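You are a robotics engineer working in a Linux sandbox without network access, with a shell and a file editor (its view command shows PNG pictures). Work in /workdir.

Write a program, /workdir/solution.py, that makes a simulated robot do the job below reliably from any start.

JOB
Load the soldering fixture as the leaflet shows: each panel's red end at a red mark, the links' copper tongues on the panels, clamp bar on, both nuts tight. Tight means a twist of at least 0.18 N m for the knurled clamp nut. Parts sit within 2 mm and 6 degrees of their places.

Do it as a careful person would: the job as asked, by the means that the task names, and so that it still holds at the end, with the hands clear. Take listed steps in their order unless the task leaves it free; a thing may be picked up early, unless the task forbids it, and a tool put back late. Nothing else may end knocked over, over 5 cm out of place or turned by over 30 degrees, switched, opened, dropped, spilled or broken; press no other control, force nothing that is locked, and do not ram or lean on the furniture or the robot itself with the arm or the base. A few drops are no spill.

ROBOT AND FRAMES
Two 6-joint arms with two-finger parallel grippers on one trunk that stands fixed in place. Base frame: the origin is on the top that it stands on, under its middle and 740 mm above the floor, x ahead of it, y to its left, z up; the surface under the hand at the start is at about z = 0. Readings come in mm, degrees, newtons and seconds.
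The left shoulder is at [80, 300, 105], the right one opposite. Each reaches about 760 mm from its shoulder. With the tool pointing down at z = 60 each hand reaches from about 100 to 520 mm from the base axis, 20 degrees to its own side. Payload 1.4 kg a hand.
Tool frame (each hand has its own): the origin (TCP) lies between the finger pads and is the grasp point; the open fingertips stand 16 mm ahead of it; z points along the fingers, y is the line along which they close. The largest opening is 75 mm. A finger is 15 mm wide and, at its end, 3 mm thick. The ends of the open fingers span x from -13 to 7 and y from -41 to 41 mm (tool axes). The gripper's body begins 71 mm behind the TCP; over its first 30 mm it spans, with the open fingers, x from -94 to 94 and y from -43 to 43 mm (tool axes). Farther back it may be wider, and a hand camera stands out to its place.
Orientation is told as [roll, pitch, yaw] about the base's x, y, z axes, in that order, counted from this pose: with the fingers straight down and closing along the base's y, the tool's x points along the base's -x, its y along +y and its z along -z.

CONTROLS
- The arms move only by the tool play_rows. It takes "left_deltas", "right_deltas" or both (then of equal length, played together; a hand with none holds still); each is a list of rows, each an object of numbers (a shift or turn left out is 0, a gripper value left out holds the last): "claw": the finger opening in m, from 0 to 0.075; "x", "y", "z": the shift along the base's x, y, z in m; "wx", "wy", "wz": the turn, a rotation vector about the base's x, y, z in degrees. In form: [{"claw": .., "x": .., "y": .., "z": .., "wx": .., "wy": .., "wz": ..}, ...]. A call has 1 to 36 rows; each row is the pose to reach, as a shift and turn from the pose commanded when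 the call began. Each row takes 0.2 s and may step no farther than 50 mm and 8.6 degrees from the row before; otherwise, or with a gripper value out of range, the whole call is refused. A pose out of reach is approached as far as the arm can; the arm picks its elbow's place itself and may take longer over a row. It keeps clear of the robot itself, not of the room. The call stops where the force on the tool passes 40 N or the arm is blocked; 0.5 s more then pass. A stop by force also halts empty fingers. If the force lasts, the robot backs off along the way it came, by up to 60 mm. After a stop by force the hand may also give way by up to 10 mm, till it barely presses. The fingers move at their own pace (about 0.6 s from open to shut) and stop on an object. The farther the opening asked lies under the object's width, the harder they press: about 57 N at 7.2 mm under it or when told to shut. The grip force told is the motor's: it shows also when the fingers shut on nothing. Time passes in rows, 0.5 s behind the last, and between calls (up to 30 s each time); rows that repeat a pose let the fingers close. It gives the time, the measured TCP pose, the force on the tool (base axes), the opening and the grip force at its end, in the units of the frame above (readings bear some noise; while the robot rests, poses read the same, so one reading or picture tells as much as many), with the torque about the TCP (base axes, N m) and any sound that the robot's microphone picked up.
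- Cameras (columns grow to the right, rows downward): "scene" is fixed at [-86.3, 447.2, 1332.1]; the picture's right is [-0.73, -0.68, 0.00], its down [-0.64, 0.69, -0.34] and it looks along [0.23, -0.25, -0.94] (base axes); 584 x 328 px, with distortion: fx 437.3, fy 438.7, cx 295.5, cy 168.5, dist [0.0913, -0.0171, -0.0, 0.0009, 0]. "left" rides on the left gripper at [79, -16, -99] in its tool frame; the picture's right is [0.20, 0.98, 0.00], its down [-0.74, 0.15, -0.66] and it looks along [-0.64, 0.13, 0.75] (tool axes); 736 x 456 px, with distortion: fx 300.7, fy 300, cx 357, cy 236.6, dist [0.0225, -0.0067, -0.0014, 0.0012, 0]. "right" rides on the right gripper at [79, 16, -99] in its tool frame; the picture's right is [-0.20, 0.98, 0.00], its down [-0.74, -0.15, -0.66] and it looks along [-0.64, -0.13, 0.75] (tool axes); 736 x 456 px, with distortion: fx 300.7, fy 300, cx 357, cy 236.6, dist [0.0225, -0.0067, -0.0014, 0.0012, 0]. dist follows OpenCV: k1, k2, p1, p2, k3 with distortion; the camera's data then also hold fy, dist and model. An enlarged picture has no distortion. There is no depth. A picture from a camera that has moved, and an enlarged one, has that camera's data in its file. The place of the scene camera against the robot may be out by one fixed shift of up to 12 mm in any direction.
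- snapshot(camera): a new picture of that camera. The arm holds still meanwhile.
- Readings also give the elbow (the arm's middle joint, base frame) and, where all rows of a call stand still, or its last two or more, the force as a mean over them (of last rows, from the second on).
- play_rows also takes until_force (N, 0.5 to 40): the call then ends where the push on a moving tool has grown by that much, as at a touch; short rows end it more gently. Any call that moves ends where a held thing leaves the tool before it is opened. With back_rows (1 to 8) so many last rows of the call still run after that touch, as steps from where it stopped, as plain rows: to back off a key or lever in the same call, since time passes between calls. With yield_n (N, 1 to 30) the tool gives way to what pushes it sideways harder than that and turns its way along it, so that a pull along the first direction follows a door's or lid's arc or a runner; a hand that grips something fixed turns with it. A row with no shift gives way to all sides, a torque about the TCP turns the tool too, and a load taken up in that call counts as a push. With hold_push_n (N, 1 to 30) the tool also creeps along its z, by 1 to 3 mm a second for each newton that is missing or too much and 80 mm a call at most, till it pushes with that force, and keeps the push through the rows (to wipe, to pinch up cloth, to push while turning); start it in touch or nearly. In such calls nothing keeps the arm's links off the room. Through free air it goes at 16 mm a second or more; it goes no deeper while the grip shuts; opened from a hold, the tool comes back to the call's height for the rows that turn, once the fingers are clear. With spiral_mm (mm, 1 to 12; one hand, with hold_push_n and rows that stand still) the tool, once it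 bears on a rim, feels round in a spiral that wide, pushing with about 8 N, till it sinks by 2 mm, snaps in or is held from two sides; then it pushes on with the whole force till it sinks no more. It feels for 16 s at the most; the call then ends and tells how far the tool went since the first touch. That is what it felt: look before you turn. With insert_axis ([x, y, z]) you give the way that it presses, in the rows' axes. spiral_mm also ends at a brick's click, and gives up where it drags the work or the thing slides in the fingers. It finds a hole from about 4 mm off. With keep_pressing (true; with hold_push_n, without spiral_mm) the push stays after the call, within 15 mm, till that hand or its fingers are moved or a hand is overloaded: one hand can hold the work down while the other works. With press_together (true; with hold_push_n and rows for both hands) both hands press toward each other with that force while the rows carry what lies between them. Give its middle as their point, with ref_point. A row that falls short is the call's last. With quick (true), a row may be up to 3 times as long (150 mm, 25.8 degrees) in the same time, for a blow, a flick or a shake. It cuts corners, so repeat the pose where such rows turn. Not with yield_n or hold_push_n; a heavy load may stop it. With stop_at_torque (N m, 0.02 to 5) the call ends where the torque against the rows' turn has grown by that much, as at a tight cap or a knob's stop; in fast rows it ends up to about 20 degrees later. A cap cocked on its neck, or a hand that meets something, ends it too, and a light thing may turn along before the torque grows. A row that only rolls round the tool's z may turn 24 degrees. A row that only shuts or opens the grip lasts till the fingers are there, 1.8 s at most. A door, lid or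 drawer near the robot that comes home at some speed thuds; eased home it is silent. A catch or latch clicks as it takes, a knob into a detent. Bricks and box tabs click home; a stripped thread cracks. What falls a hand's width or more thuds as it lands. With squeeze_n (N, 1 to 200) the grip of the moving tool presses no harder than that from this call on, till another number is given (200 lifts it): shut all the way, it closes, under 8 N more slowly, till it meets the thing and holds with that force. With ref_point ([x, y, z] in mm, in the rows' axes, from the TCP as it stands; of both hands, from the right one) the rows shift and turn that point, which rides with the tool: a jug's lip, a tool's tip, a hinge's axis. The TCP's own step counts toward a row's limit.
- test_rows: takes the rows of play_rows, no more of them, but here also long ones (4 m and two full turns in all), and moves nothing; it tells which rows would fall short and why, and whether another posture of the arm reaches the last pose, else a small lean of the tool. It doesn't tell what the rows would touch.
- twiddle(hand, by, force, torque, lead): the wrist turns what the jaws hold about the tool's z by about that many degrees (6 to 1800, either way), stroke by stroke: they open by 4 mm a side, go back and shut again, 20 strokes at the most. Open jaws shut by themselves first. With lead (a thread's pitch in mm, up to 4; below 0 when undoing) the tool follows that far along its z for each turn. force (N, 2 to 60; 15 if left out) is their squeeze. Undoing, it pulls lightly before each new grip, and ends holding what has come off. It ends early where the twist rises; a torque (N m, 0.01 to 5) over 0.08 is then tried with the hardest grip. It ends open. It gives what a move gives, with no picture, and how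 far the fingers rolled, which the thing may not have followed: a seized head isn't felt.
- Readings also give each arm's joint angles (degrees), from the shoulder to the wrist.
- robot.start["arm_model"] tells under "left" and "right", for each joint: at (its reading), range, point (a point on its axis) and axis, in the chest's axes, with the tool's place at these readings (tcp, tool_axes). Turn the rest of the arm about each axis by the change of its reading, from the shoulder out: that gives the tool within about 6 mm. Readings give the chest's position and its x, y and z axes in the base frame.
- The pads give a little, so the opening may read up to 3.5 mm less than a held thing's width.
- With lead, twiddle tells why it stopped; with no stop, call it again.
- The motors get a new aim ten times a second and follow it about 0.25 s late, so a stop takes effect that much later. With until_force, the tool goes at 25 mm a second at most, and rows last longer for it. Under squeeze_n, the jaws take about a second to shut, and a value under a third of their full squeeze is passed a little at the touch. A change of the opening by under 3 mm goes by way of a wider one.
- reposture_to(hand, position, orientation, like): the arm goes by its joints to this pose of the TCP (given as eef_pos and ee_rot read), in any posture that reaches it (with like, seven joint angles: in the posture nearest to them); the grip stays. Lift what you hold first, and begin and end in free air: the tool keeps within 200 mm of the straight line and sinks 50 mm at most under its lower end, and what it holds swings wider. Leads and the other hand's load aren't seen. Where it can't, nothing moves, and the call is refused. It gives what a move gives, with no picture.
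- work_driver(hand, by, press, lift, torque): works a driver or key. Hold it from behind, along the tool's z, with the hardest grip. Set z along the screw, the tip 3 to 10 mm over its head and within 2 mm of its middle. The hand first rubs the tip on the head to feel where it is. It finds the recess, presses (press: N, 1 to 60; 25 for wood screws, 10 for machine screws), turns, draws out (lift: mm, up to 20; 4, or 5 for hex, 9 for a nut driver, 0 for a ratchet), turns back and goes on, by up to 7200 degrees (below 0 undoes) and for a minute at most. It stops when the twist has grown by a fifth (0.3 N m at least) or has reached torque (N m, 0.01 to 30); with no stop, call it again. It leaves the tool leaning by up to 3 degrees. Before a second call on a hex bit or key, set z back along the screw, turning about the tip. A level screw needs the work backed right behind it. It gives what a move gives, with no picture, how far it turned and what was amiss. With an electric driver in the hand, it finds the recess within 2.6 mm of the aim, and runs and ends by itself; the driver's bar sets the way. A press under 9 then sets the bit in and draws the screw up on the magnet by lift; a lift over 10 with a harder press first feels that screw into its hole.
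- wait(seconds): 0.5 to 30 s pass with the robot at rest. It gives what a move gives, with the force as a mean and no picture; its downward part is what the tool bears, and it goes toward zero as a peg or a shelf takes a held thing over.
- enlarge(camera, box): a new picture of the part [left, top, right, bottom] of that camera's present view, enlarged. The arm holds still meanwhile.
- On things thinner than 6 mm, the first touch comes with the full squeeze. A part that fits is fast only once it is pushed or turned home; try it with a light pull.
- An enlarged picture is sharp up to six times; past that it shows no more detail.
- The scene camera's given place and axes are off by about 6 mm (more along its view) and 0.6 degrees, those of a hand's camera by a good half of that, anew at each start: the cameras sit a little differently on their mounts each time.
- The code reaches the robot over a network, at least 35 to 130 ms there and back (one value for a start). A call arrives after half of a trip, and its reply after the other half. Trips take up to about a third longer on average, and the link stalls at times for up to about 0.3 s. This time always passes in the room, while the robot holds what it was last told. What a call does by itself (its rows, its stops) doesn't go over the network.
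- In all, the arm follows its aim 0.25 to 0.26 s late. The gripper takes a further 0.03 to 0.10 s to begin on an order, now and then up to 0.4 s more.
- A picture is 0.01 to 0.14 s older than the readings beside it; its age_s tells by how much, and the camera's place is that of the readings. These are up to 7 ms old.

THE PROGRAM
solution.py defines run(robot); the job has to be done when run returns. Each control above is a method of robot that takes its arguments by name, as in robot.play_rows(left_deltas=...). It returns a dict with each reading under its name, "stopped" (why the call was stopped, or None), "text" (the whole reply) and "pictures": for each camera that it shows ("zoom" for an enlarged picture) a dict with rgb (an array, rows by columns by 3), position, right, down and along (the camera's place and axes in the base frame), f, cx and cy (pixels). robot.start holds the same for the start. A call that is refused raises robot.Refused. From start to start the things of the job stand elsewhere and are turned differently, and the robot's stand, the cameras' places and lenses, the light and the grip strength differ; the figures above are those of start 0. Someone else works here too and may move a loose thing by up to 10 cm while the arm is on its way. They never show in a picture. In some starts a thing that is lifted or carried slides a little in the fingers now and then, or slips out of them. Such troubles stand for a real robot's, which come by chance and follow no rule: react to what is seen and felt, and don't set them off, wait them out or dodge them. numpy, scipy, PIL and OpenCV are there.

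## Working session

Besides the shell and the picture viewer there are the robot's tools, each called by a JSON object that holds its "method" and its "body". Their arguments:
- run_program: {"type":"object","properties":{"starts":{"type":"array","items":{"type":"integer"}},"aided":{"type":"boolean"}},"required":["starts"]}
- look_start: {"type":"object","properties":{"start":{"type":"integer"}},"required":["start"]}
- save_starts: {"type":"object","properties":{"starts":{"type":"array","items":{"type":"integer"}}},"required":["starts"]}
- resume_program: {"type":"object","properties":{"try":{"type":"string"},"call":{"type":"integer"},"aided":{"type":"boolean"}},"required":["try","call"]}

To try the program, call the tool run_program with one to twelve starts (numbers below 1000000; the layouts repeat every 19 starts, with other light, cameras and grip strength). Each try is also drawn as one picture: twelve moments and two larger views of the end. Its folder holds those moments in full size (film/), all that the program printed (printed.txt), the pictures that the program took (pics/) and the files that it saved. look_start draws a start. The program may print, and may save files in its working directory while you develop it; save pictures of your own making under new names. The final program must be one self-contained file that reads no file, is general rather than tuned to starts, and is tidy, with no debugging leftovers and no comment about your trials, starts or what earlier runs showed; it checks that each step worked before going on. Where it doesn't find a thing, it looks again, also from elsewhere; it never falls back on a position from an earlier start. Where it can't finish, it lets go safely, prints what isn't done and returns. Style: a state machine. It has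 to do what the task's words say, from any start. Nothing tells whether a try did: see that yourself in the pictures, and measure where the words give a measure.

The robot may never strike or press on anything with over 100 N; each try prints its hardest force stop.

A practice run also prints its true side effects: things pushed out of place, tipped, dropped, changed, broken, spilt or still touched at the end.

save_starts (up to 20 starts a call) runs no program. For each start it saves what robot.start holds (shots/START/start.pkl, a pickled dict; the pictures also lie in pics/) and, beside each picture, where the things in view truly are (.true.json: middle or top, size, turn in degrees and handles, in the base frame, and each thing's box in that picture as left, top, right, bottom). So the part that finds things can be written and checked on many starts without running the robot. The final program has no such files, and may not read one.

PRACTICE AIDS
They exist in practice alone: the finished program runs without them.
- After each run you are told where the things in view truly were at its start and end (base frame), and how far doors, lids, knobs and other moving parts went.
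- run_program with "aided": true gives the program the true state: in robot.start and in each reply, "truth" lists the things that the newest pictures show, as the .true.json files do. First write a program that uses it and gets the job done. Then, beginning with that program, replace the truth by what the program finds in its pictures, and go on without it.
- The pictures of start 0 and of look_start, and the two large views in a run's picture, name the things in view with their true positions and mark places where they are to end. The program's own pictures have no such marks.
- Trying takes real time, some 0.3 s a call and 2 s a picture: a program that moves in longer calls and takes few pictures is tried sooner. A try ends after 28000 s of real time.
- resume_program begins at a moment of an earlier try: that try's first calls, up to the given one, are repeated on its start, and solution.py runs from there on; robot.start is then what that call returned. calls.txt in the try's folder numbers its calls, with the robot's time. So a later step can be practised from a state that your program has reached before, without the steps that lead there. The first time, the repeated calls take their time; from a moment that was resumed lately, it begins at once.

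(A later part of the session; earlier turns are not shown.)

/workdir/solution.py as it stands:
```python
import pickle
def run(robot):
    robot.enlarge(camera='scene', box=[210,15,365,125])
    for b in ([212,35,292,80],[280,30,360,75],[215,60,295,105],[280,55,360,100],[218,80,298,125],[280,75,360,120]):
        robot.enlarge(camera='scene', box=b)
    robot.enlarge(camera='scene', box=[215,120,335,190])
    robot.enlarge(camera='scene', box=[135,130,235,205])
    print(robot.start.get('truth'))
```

{"method": "run_program", "body": {"starts": [7], "aided": true}}

```text
start 7: the program ran to its end; ended at 0 s after 9 calls; force stops 0; side effects: none; picture: runs/003_start7/film.png
truly, at the start (base frame, mm): red-tipped solar panel middle [187.0, 237.0, 17.0], turned -78.0 degrees; red-tipped solar panel middle [206.0, 147.0, 17.0], turned 102.0 degrees; red-tipped solar panel middle [250.0, 250.0, 17.0], turned 102.0 degrees; red-tipped solar panel middle [269.0, 160.0, 17.0], turned -78.0 degrees; red-tipped solar panel middle [322.0, 218.0, 17.0], turned -78.0 degrees; tab link middle [228.0, -411.0, 15.0], turned -65.0 degrees; tab link middle [153.0, -540.0, 11.0], turned -34.0 degrees; tab link middle [293.0, -316.0, 15.0], turned 137.0 degrees; tab link middle [290.0, -454.0, 15.0], turned -88.0 degrees; clamp bar middle [368.0, -95.0, 6.0], turned -89.0 degrees; knurled clamp nut middle [451.0, -470.0, 8.0], turned 179.0 degrees; knurled clamp nut middle [334.0, -471.0, 12.0], turned -103.0 degrees; black parts tray middle [291.0, -401.0, 5.0], turned -88.0 degrees; panel rest middle [259.0, 205.0, 8.0], turned -78.0 degrees
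truly, at the end (base frame, mm): red-tipped solar panel middle [187.0, 237.0, 17.0], turned -78.0 degrees; red-tipped solar panel middle [206.0, 147.0, 17.0], turned 102.0 degrees; red-tipped solar panel middle [250.0, 250.0, 17.0], turned 102.0 degrees; red-tipped solar panel middle [269.0, 160.0, 17.0], turned -78.0 degrees; red-tipped solar panel middle [322.0, 218.0, 17.0], turned -78.0 degrees; tab link middle [228.0, -411.0, 15.0], turned -65.0 degrees; tab link middle [153.0, -540.0, 11.0], turned -34.0 degrees; tab link middle [293.0, -316.0, 15.0], turned 137.0 degrees; tab link middle [290.0, -454.0, 15.0], turned -88.0 degrees; clamp bar middle [368.0, -95.0, 6.0], turned -89.0 degrees; knurled clamp nut middle [451.0, -470.0, 8.0], turned 179.0 degrees; knurled clamp nut middle [334.0, -471.0, 12.0], turned -103.0 degrees; black parts tray middle [291.0, -401.0, 5.0], turned -88.0 degrees; panel rest middle [259.0, 205.0, 8.0], turned -78.0 degrees
[{'name': 'red-tipped solar panel', 'centre': [187.0, 237.0, 17.0], 'size': [58.0, 36.0, 3.0], 'yaw': -78.0, 'tilt': 0, 'foot_top_z': [15.0, 18.0]}, {'name': 'red-tipped solar panel', 'centre': [206.0, 147.0, 17.0], 'size': [58.0, 36.0, 3.0], 'yaw': 102.0, 'tilt': 0, 'foot_top_z': [15.0, 18.0]}, {'name': 'red-tipped solar panel', 'centre': [250.0, 250.0, 17.0], 'size': [58.0, 36.0, 3.0], 'yaw': 102.0, 'tilt': 0, 'foot_top_z': [15.0, 18.0]}, {'name': 'red-tipped solar panel', 'centre': [269.0, 160.0, 17.0], 'size': [58.0, 36.0, 3.0], 'yaw': -78.0, 'tilt': 0, 'foot_top_z': [15.0, 18.0]}, {'name': 'red-tipped solar panel', 'centre': [322.0, 218.0, 17.0], 'size': [58.0, 36.0, 3.0], 'yaw': -78.0, 'tilt': 0, 'foot_top_z': [15.0, 18.0]}, {'name': 'tab link', 'centre': [228.0, -411.0, 15.0], 'size': [72.0, 23.0, 22.0],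 'yaw': -65.0, 'tilt': 0, 'foot_top_z': [4.0, 26.0]}, {'name': 'tab link', 'centre': [153.0, -540.0, 11.0], 'size': [72.0, 23.0, 22.0], 'yaw': -34.0, 'tilt': 0, 'foot_top_z': [0.0, 22.0]}, {'name': 'tab link', 'centre': [293.0, -316.0, 15.0], 'size': [72.0, 23.0, 22.0], 'yaw': 137.0, 'tilt': 0, 'foot_top_z': [4.0, 26.0]}, {'name': 'tab link', 'centre': [290.0, -454.0, 15.0], 'size': [72.0, 23.0, 22.0], 'yaw': -88.0, 'tilt': 0, 'foot_top_z': [4.0, 26.0]}, {'name': 'clamp bar', 'centre': [368.0, -95.0, 6.0], 'size': [344.0, 20.0, 12.0], 'yaw': -89.0, 'tilt': 0, 'foot_top_z': [0.0, 12.0]}, {'name': 'knurled clamp nut', 'centre': [451.0, -470.0, 8.0], 'size': [28.0, 28.0, 15.0], 'yaw': 179.0, 'tilt': 0, 'foot_top_z': [0.0, 15.0]}, {'name': 'knurled clamp nut', 'centre': [334.0, -471.0, 12.0], 'size': [28.0, 28.0, 15.0], 'yaw': -103.0, 'tilt': 0, 'foot_top_z': [4.0, 19.0]}, {'name': 'black parts tray', 'centre': [291.0, -401.0, 5.0], 'size': [230.0, 190.0, 10.0], 'yaw': -88.0, 'tilt': 0, 'foot_top_z': [0.0, 10.0]}, {'name': 'panel rest', 'centre': [259.0, 205.0, 8.0], 'size': [180.0, 190.0, 15.0], 'yaw': -78.0, 'tilt': 0, 'foot_top_z': [0.0, 15.0]}]
```

```bash
cd /workdir; ls -R runs/003_start7; cat runs/003_start7/calls.txt; cat runs/003_start7/pics/001*.json; python3 -c "
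import cv2,glob
for f in sorted(glob.glob('runs/003_start7/pics/*.png')): print(f,cv2.imread(f).shape)"
```

```text
runs/003_start7:
calls.txt
film
film.png
pics
printed.txt
solution.py

runs/003_start7/film:
00_0s.png
01_0s.png
02_0s.png
03_0s.png
04_0s.png
05_0s.png
06_0s.png
07_0s.png
08_0s.png
09_0s.png
10_0s.png
11_0s.png

runs/003_start7/pics:
000_left.json
000_left.png
000_right.json
000_right.png
000_scene.json
000_scene.png
001_zoom.json
001_zoom.png
002_zoom.json
002_zoom.png
003_zoom.json
003_zoom.png
004_zoom.json
004_zoom.png
005_zoom.json
005_zoom.png
006_zoom.json
006_zoom.png
007_zoom.json
007_zoom.png
008_zoom.json
008_zoom.png
009_zoom.json
009_zoom.png
1 0.0 s enlarge
2 0.1 s enlarge
3 0.1 s enlarge
4 0.2 s enlarge
5 0.2 s enlarge
6 0.3 s enlarge
7 0.3 s enlarge
8 0.4 s enlarge
9 0.4 s enlarge
{"position": [-161.9, -151.9, 1424.8], "right": [-0.0332, -0.9995, 0.0], "down": [-0.963, 0.0319, -0.2678], "along": [0.2676, -0.0089, -0.9635], "f": 1322.3, "cx": 316.0, "cy": 457.7, "age_s": 0.042}runs/003_start7/pics/000_left.png (456, 736, 3)
runs/003_start7/pics/000_right.png (456, 736, 3)
runs/003_start7/pics/000_scene.png (328, 584, 3)
runs/003_start7/pics/001_zoom.png (327, 584, 3)
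runs/003_start7/pics/002_zoom.png (327, 584, 3)
runs/003_start7/pics/003_zoom.png (327, 584, 3)
runs/003_start7/pics/004_zoom.png (327, 584, 3)
runs/003_start7/pics/005_zoom.png (327, 584, 3)
runs/003_start7/pics/006_zoom.png (327, 584, 3)
runs/003_start7/pics/007_zoom.png (327, 584, 3)
runs/003_start7/pics/008_zoom.png (327, 584, 3)
runs/003_start7/pics/009_zoom.png (327, 584, 3)
```

View /workdir/runs/003_start7/film.png

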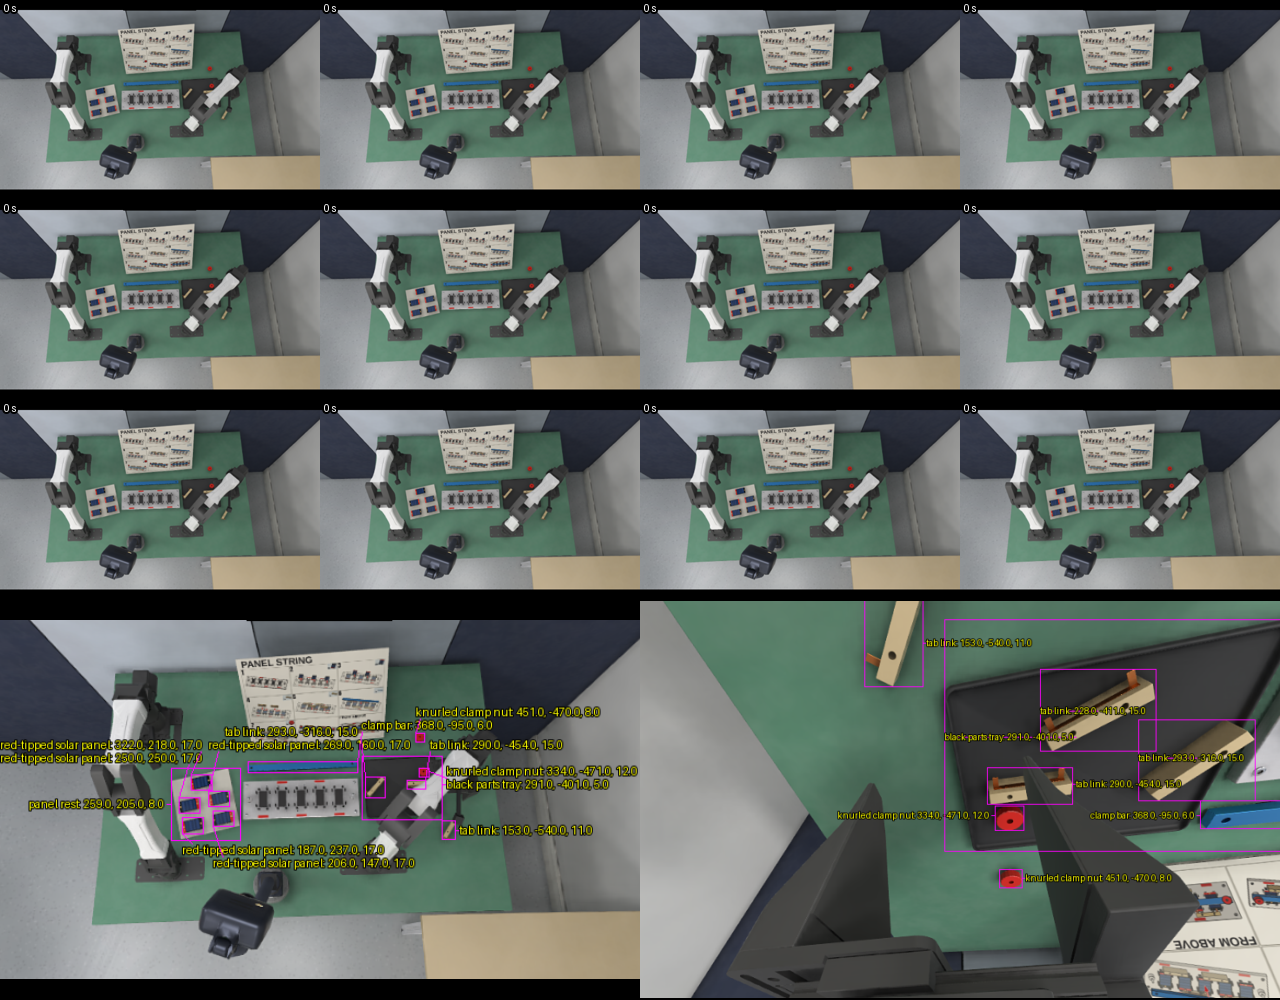

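```bash
cd /workdir; cat > mont.py <<'E'
import sys,cv2,numpy as np
def mont(files,out,cols=3,scale=1.0,label=True):
    ims=[cv2.imread(f) if isinstance(f,str) else f for f in files]
    h=max(i.shape[0] for i in ims); w=max(i.shape[1] for i in ims)
    o=[]
    for f,i in zip(files,ims):
        c=np.zeros((h,w,3),np.uint8); c[:i.shape[0],:i.shape[1]]=i
        if scale!=1: c=cv2.resize(c,None,fx=scale,fy=scale,interpolation=cv2.INTER_AREA if scale<1 else cv2.INTER_CUBIC)
        if label and isinstance(f,str): cv2.putText(c,f.split('/')[-1][:-4],(3,14),0,0.5,(0,255,255),1)
        o.append(c)
    while len(o)%cols: o.append(o[0]*0)
    cv2.imwrite(out,np.vstack([np.hstack(o[i:i+cols]) for i in range(0,len(o),cols)]))
if __name__=='__main__':
    mont(sys.argv[4:],sys.argv[1],int(sys.argv[2]),float(sys.argv[3]))
E
python3 mont.py view/m.png 3 1 runs/003_start7/pics/00[1-9]_zoom.png
```

```text
(no output)
```

View /workdir/view/m.png

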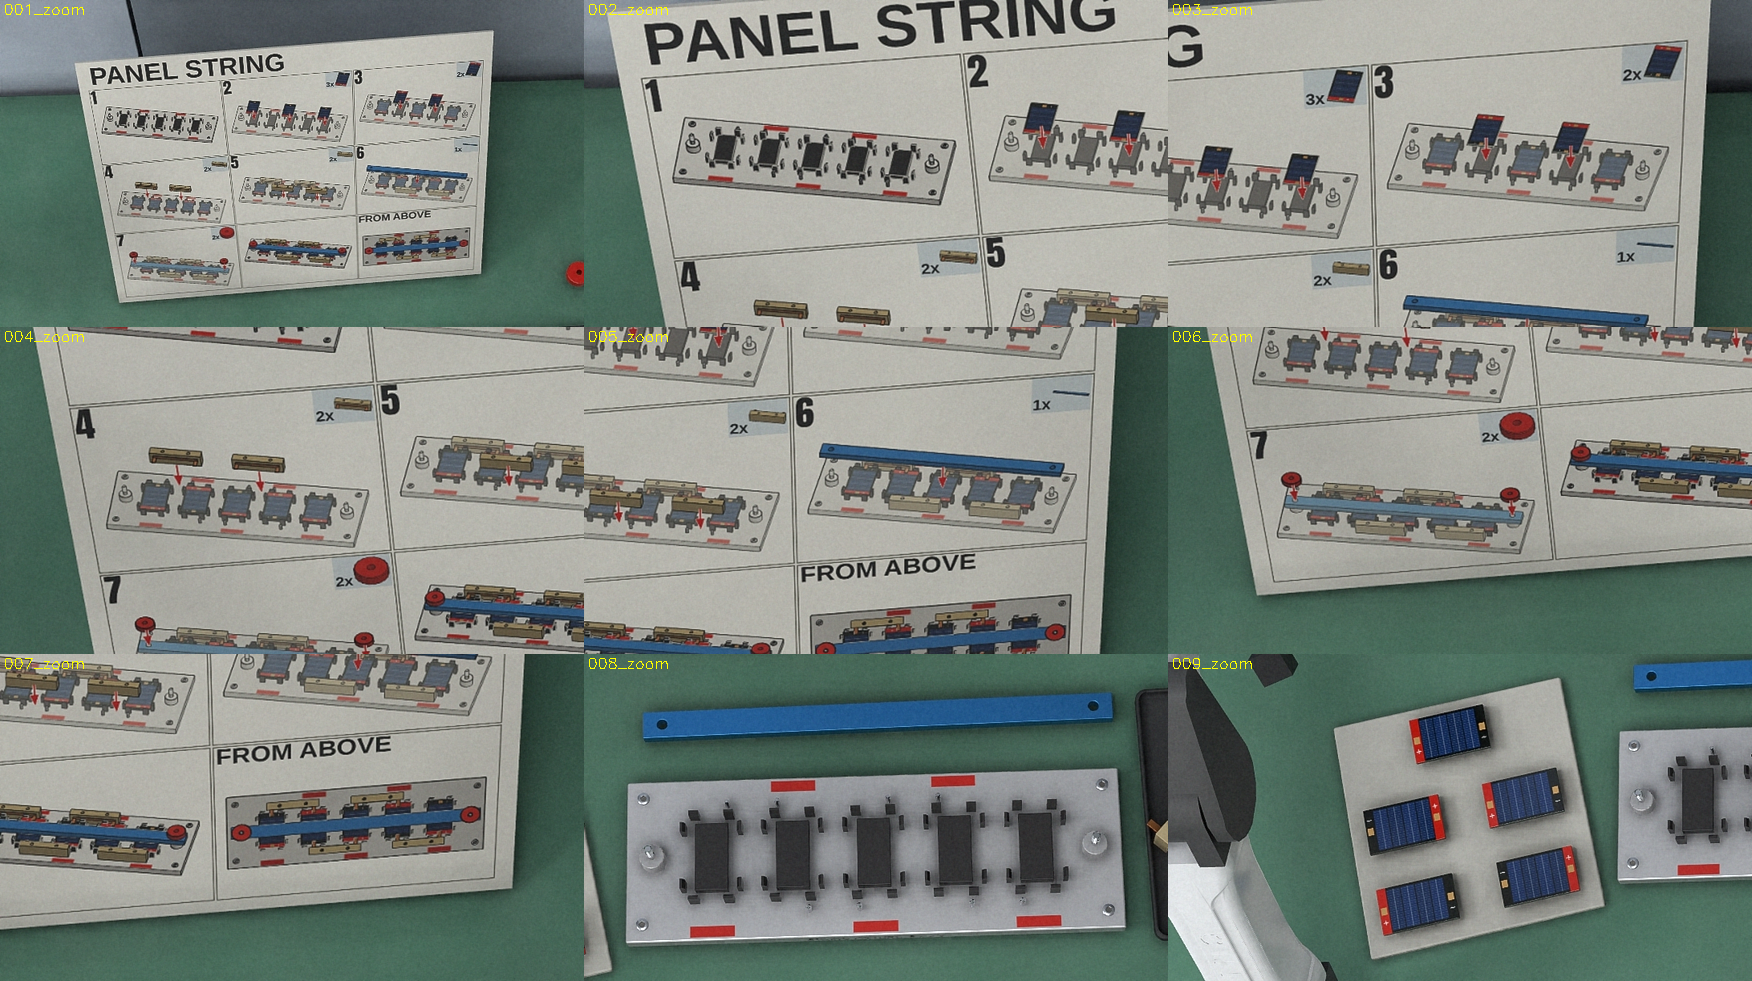

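```bash
cd /workdir; cat > lib0.py <<'E'
import numpy as np, pickle, time
from scipy.spatial.transform import Rotation as Ro
R0=np.diag([-1.,1,-1])
def rpy2R(r): return Ro.from_euler('xyz',r,degrees=True).as_matrix()@R0
class H:
    def __init__(s,robot):
        s.r=robot; s.last=robot.start; s.log=[]
    def call(s,name,tag='',**k):
        t=time.time(); o=getattr(s.r,name)(**k)
        if 'left_eef_pos' in o: s.last=o
        s.log.append((name,tag,k,o))
        return o
    def pose(s,h): return np.array(s.last[h+'_eef_pos']),rpy2R(s.last[h+'_ee_rot'])
    def rel(s,h,d,w=(0,0,0),claw=None,step=40,hold=0,n=None,**kw):
        d=np.array(d,float);w=np.array(w,float)
        n=n or int(max(1,np.ceil(np.linalg.norm(d)/step),np.ceil(np.linalg.norm(w)/8)))
        rows=[]
        for i in list(range(1,n+1))+[n]*hold:
            r=dict(zip(['x','y','z','wx','wy','wz'],map(float,np.r_[d/1000,w]*i/n)))
            if claw is not None: r['claw']=claw/1000
            rows.append(r)
        return s.call('play_rows',**{h+'_deltas':rows},**kw)
    def go(s,h,p,rpy,claw=None,**kw):
        p0,Rr=s.pose(h)
        o=s.rel(h,np.array(p)-p0,Ro.from_matrix(rpy2R(rpy)@Rr.T).as_rotvec(degrees=True),claw,**kw)
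        print(h,p,rpy,'->',o[h+'_eef_pos'],o[h+'_ee_rot'],o[h+'_force'],o[h+'_joint angles'],o['stopped'],o['time_s'])
        return o
    def snap(s,c,tag=''): return s.call('snapshot',tag,camera=c)
    def zoom(s,c,box,tag=''): return s.call('enlarge',tag,camera=c,box=[int(b) for b in box])
    def save(s): pickle.dump(s.log,open('log.pkl','wb'))
E
cat lib0.py > solution.py; cat >> solution.py <<'E'
def run(robot):
    h=H(robot)
    t=time.time()
    o=h.go('right',[300,-400,160],[0,0,0]); print(o['text'],o.keys(),o['pictures'].keys(),time.time()-t)
    o=h.go('right',[270,-100,160],[0,0,0]); print(o['text']);t=time.time()
    o=h.snap('right');print(o['text'],o.keys(),time.time()-t);t=time.time()
    o=h.zoom('right',[100,0,620,260]);print(o['text'],o.keys(),time.time()-t)
    for p,r in [([300,-190,70],[0,0,0]),([300,-100,70],[0,0,0]),([300,-10,70],[0,0,0]),([270,-190,70],[0,0,90]),([270,-70,70],[0,0,90]),([270,40,70],[0,0,90])]:
        h.go('right',p,r)
        h.snap('right')
        h.zoom('right',[180,0,540,224])
    h.go('right',[300,-380,90],[0,0,0]);h.snap('right');h.zoom('right',[180,0,540,224])
    h.go('right',[350,-470,60],[0,0,0]);h.snap('right');h.zoom('right',[180,0,540,224])
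    h.go('right',[350,-470,60],[0,0,0],claw=28,hold=3);h.snap('right')
    h.go('right',[350,-470,60],[0,0,0],claw=0,hold=3);h.snap('right')
    h.go('left',[280,220,70],[0,0,0]);h.snap('left');h.zoom('left',[180,0,540,224])
    h.go('left',[260,220,50],[0,0,-78],claw=50);h.snap('left');h.zoom('left',[180,0,540,224])
    print(robot.test_rows(left_deltas=[dict(y=-0.1),dict(y=-0.3),dict(y=-0.4),dict(y=-0.5)])['text'])
    h.save()
E
```

```text
(no output)
```

{"method": "run_program", "body": {"starts": [7], "aided": true}}

```text
start 7: the program ran to its end; ended at 24 s after 39 calls; force stops 0; side effects: none; picture: runs/004_start7/film.png
truly, at the start (base frame, mm): red-tipped solar panel middle [187.0, 237.0, 17.0], turned -78.0 degrees; red-tipped solar panel middle [206.0, 147.0, 17.0], turned 102.0 degrees; red-tipped solar panel middle [250.0, 250.0, 17.0], turned 102.0 degrees; red-tipped solar panel middle [269.0, 160.0, 17.0], turned -78.0 degrees; red-tipped solar panel middle [322.0, 218.0, 17.0], turned -78.0 degrees; tab link middle [228.0, -411.0, 15.0], turned -65.0 degrees; tab link middle [153.0, -540.0, 11.0], turned -34.0 degrees; tab link middle [293.0, -316.0, 15.0], turned 137.0 degrees; tab link middle [290.0, -454.0, 15.0], turned -88.0 degrees; clamp bar middle [368.0, -95.0, 6.0], turned -89.0 degrees; knurled clamp nut middle [451.0, -470.0, 8.0], turned 179.0 degrees; knurled clamp nut middle [334.0, -471.0, 12.0], turned -103.0 degrees; black parts tray middle [291.0, -401.0, 5.0], turned -88.0 degrees; panel rest middle [259.0, 205.0, 8.0], turned -78.0 degrees
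truly, at the end (base frame, mm): red-tipped solar panel middle [187.0, 237.0, 17.0], turned -78.0 degrees; red-tipped solar panel middle [206.0, 147.0, 17.0], turned 102.0 degrees; red-tipped solar panel middle [250.0, 250.0, 17.0], turned 102.0 degrees; red-tipped solar panel middle [269.0, 160.0, 17.0], turned -78.0 degrees; red-tipped solar panel middle [322.0, 218.0, 17.0], turned -78.0 degrees; tab link middle [228.0, -411.0, 15.0], turned -65.0 degrees; tab link middle [153.0, -540.0, 11.0], turned -34.0 degrees; tab link middle [293.0, -316.0, 15.0], turned 137.0 degrees; tab link middle [290.0, -454.0, 15.0], turned -88.0 degrees; clamp bar middle [368.0, -95.0, 6.0], turned -89.0 degrees; knurled clamp nut middle [334.0, -471.0, 12.0], turned -103.0 degrees; panel rest middle [259.0, 205.0, 8.0], turned -78.0 degrees; black parts tray middle [291.0, -401.0, 5.0], turned -88.0 degrees; leaflet middle [542.0, -143.0, 133.0], turned -87.0 degrees
t_wrist_torque: [0.04, 0.02, 0.06]
right_grip_width: 75.0
right_finger_force: 0.1
right_joint angles: [37.6, 11.3, 0.0, 84.7, 83.9, 89.1, 37.5]
right_elbow: [117.1, -256.0, 363.9]
right joints allow a turn about the tool's z of: [80.0, -160.0]
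chest position: [-0.1, -0.2, 104.9]
chest axes: [[1.0, 0.0, 0.0], [0.0, 1.0, 0.0], [0.0, 0.0, 1.0]]
taken dict_keys(['stopped', 'text', 'taken', 'truth', 'pictures']) 1.4889638423919678
1.43 times; it has an f, cx and cy of its own dict_keys(['stopped', 'text', '1.43 times; it has an f, cx and cy of its own', 'truth', 'pictures']) 1.1321525573730469
right [300, -190, 70] [0, 0, 0] -> [300.7, -186.3, 70.8] [-0.5, -0.1, -0.2] [0.3, 1.1, 0.8] [22.0, 8.9, 0.0, 107.4, 63.8, 90.5, 22.2] None 5.0
right [300, -100, 70] [0, 0, 0] -> [301.8, -102.9, 69.5] [0.1, -0.4, -0.2] [-1.1, -1.5, -1.7] [34.6, 17.2, 0.0, 97.4, 65.0, 90.1, 34.8] None 6.2
right [300, -10, 70] [0, 0, 0] -> [299.8, -7.4, 72.8] [-0.2, 0.1, 0.5] [-3.9, -3.8, -1.9] [45.9, 31.3, 0.0, 76.5, 72.4, 90.0, 45.4] None 7.5
right [270, -190, 70] [0, 0, 90] -> [269.3, -188.8, 67.8] [0.1, 0.2, 89.6] [-0.2, 1.3, -0.5] [36.6, -0.6, 0.0, 118.5, 62.4, 90.1, -53.0] None 10.6
right [270, -70, 70] [0, 0, 90] -> [272.1, -73.5, 66.5] [-0.1, -0.4, 90.6] [-0.2, -0.1, 0.7] [51.9, 16.4, 0.0, 99.0, 64.2, 89.9, -38.7] None 11.8
right [270, 40, 70] [0, 0, 90] -> [265.9, 43.0, 71.7] [0.0, 0.0, 89.7] [-3.0, -6.5, -1.6] [61.9, 39.0, 0.0, 64.4, 76.6, 90.0, -27.7] None 13.1
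right [300, -380, 90] [0, 0, 0] -> [301.3, -381.1, 92.8] [-0.3, 0.1, 0.0] [-4.3, 1.4, -2.1] [-15.7, 5.8, 0.0, 105.8, 68.3, 90.3, -15.7] None 16.1
right [350, -470, 60] [0, 0, 0] -> [350.5, -467.8, 59.2] [-0.2, 0.5, -0.1] [-2.4, 2.1, 0.2] [-26.4, 24.1, 0.0, 90.4, 65.9, 90.4, -26.4] None 17.3
right [350, -470, 60] [0, 0, 0] -> [350.3, -471.7, 59.7] [0.1, 0.0, 0.1] [-0.5, 0.5, 0.6] [-27.2, 24.2, 0.0, 90.1, 65.8, 89.9, -27.4] None 18.8
right [350, -470, 60] [0, 0, 0] -> [350.2, -470.9, 58.8] [0.4, -0.1, 0.2] [0.3, -0.2, 0.3] [-27.2, 24.1, 0.0, 90.3, 65.7, 89.6, -27.4] None 20.2
left [280, 220, 70] [0, 0, 0] -> [278.8, 219.5, 71.5] [0.0, 0.0, -0.2] [4.3, -0.1, 0.4] [17.0, 2.0, 0.0, 114.8, 63.1, 90.0, 16.8] None 21.6
left [260, 220, 50] [0, 0, -78] -> [261.7, 220.0, 48.7] [0.0, -0.1, -77.2] [1.6, -0.8, 0.6] [30.1, -3.3, 0.0, 125.4, 57.8, 89.9, -47.0] None 24.2
left hand would fall short: row 3, 4 (row 3: joint 4 at its end (1 is at the shoulder); short by 70.0 mm and 0.0 degrees; no clear posture reaches the last pose from here)
```

```bash
cd /workdir; head -c 2500 runs/004_start7/printed.txt; ls runs/004_start7 runs/004_start7/pics | grep -v json | tr '\n' ' '; cd runs/004_start7/pics; python3 /workdir/mont.py /workdir/view/m.png 2 1 $(ls *.png | sed -n '4,9p');  python3 /workdir/mont.py /workdir/view/m2.png 2 1 $(ls *.png | sed -n '12,15p;18,19p')
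```

```text
right [300, -400, 160] [0, 0, 0] -> [299.1, -401.3, 162.3] [-0.2, -0.1, 0.0] [-3.4, 1.5, -2.3] [-19.6, 6.7, 0.0, 89.0, 84.2, 90.1, -19.7] None 1.4
time_s: 1.4
left_eef_pos: [393.1, 296.5, 117.3]
left_ee_rot: [-0.2, 1.6, 0.0]
left_force: [-0.9, -0.1, -0.2]
left_wrist_torque: [0.01, 0.01, -0.01]
left_grip_width: 75.0
left_finger_force: 0.1
left_joint angles: [0.5, 25.1, 0.0, 75.9, 80.6, 89.8, 0.4]
left_elbow: [192.0, 299.0, 344.0]
right_eef_pos: [299.1, -401.3, 162.3]
right_ee_rot: [-0.2, -0.1, 0.0]
right_force: [-3.4, 1.5, -2.3]
right_wrist_torque: [0.0, -0.05, 0.02]
right_grip_width: 75.0
right_finger_force: 0.1
right_joint angles: [-19.6, 6.7, 0.0, 89.0, 84.2, 90.1, -19.7]
right_elbow: [108.1, -317.1, 367.0]
right joints allow a turn about the tool's z of: [140.0, -100.0]
chest position: [-0.1, -0.2, 104.9]
chest axes: [[1.0, 0.0, 0.0], [0.0, 1.0, 0.0], [0.0, 0.0, 1.0]] dict_keys(['stopped', 'text', 'time_s', 'left_eef_pos', 'left_ee_rot', 'left_force', 'left_wrist_torque', 'left_grip_width', 'left_finger_force', 'left_joint angles', 'left_elbow', 'right_eef_pos', 'right_ee_rot', 'right_force', 'right_wrist_torque', 'right_grip_width', 'right_finger_force', 'right_joint angles', 'right_elbow', "right joints allow a turn about the tool's z of", 'chest position', 'chest axes', 'truth', 'pictures']) dict_keys([]) 1.3252267837524414
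right [270, -100, 160] [0, 0, 0] -> [269.5, -101.6, 158.1] [0.8, 0.4, 0.1] [-3.2, -2.7, -2.4] [37.6, 11.3, 0.0, 84.7, 83.9, 89.1, 37.5] None 3.5
time_s: 3.5
left_eef_pos: [393.1, 296.7, 117.3]
left_ee_rot: [-0.2, 1.6, 0.0]
left_force: [0.4, -0.3, 0.1]
left_wrist_torque: [-0.01, 0.01, 0.05]
left_grip_width: 75.0
left_finger_force: 0.1
left_joint angles: [0.4, 25.1, 0.0, 75.9, 80.6, 89.8, 0.4]
left_elbow: [192.0, 299.0, 344.0]
right_eef_pos: [269.5, -101.6, 158.1]
right_ee_rot: [0.8, 0.4, 0.1]
right_force: [-3.2, -2.7, -2.4]
right_wrist_torque: [0.04, 0.02, 0.06]
right_grip_width: 75.0
right_finger_force: 0.1
right_joint angles: [37.6, 11.3, 0.0, 84.7, 83.9, 89.1, 37.5]
right_elbow: [117.1, -256.0, 363.9]
right joints allow a turn about the tool's z of: [80.0, -160.0]
chest position: [-0.1, -0.2, 104.9]
chest axes: [[1.0, 0.0, 0.0], [0.0, 1.0, 0.0], [0.0, 0.0, 1.0]]
taken dict_keys(['stopped', 'text', 'taken', 'truth', 'pictures']) 1.4889638423919678
1.43 times; it has an f, cx and cy of its own dict_keys(['stopped', 'text', '1.43 times; it has an f, cx and cy of its own', 'truth', 'pictures']) 1.1321525573730469
right [300, -190, 7runs/004_start7: calls.txt film film.png log.pkl pics printed.txt solution.py  runs/004_start7/pics: 000_left.png 000_right.png 000_scene.png 003_right.png 004_zoom.png 006_right.png 008_zoom.png 010_right.png 011_zoom.png 013_right.png 014_zoom.png 017_right.png 018_zoom.png 020_right.png 021_zoom.png 023_right.png 024_zoom.png 027_right.png 028_zoom.png 030_right.png 031_zoom.png 033_right.png 035_right.png 038_left.png 039_zoom.png 041_left.png 042_zoom.png 
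```

View /workdir/view/m.png

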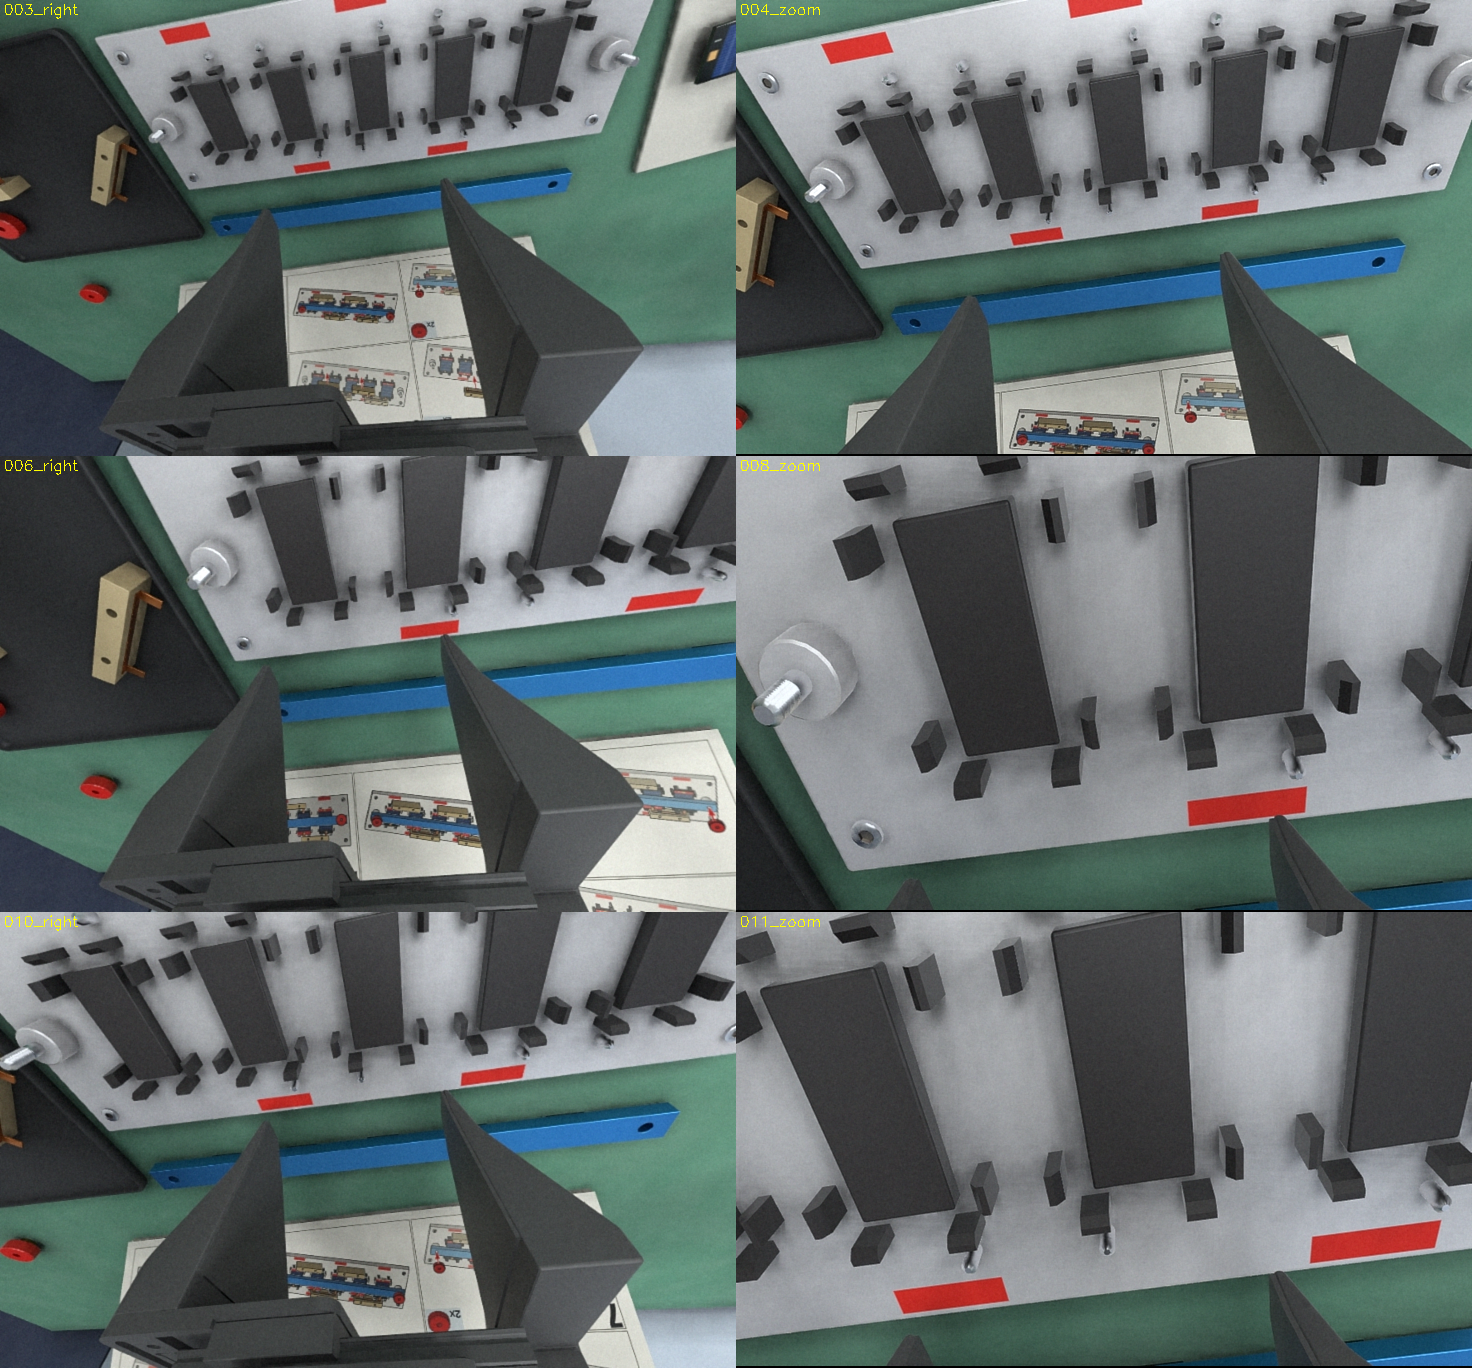

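View /workdir/view/m2.png

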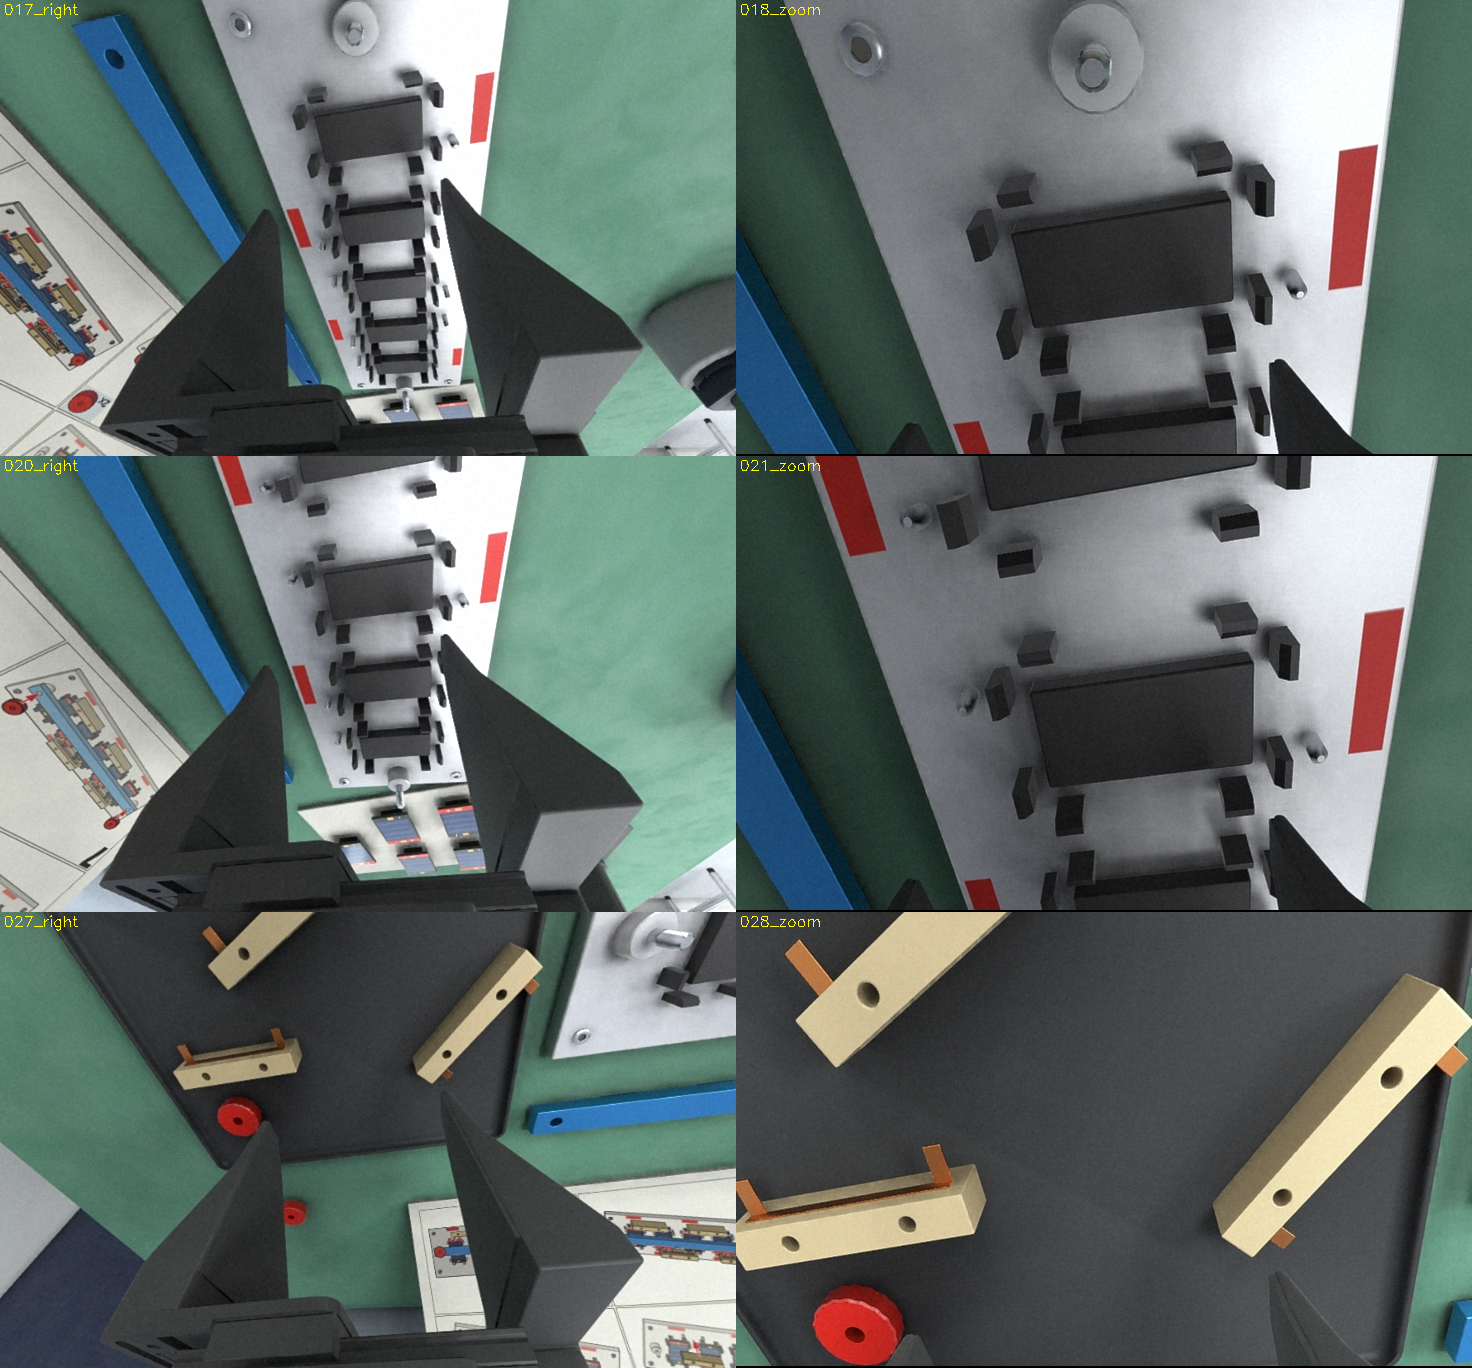

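```bash
cd /workdir/runs/004_start7/pics; python3 /workdir/mont.py /workdir/view/m.png 2 1 031_zoom.png 033_right.png 035_right.png 038_left.png 041_left.png 042_zoom.png
```

```text
(no output)
```

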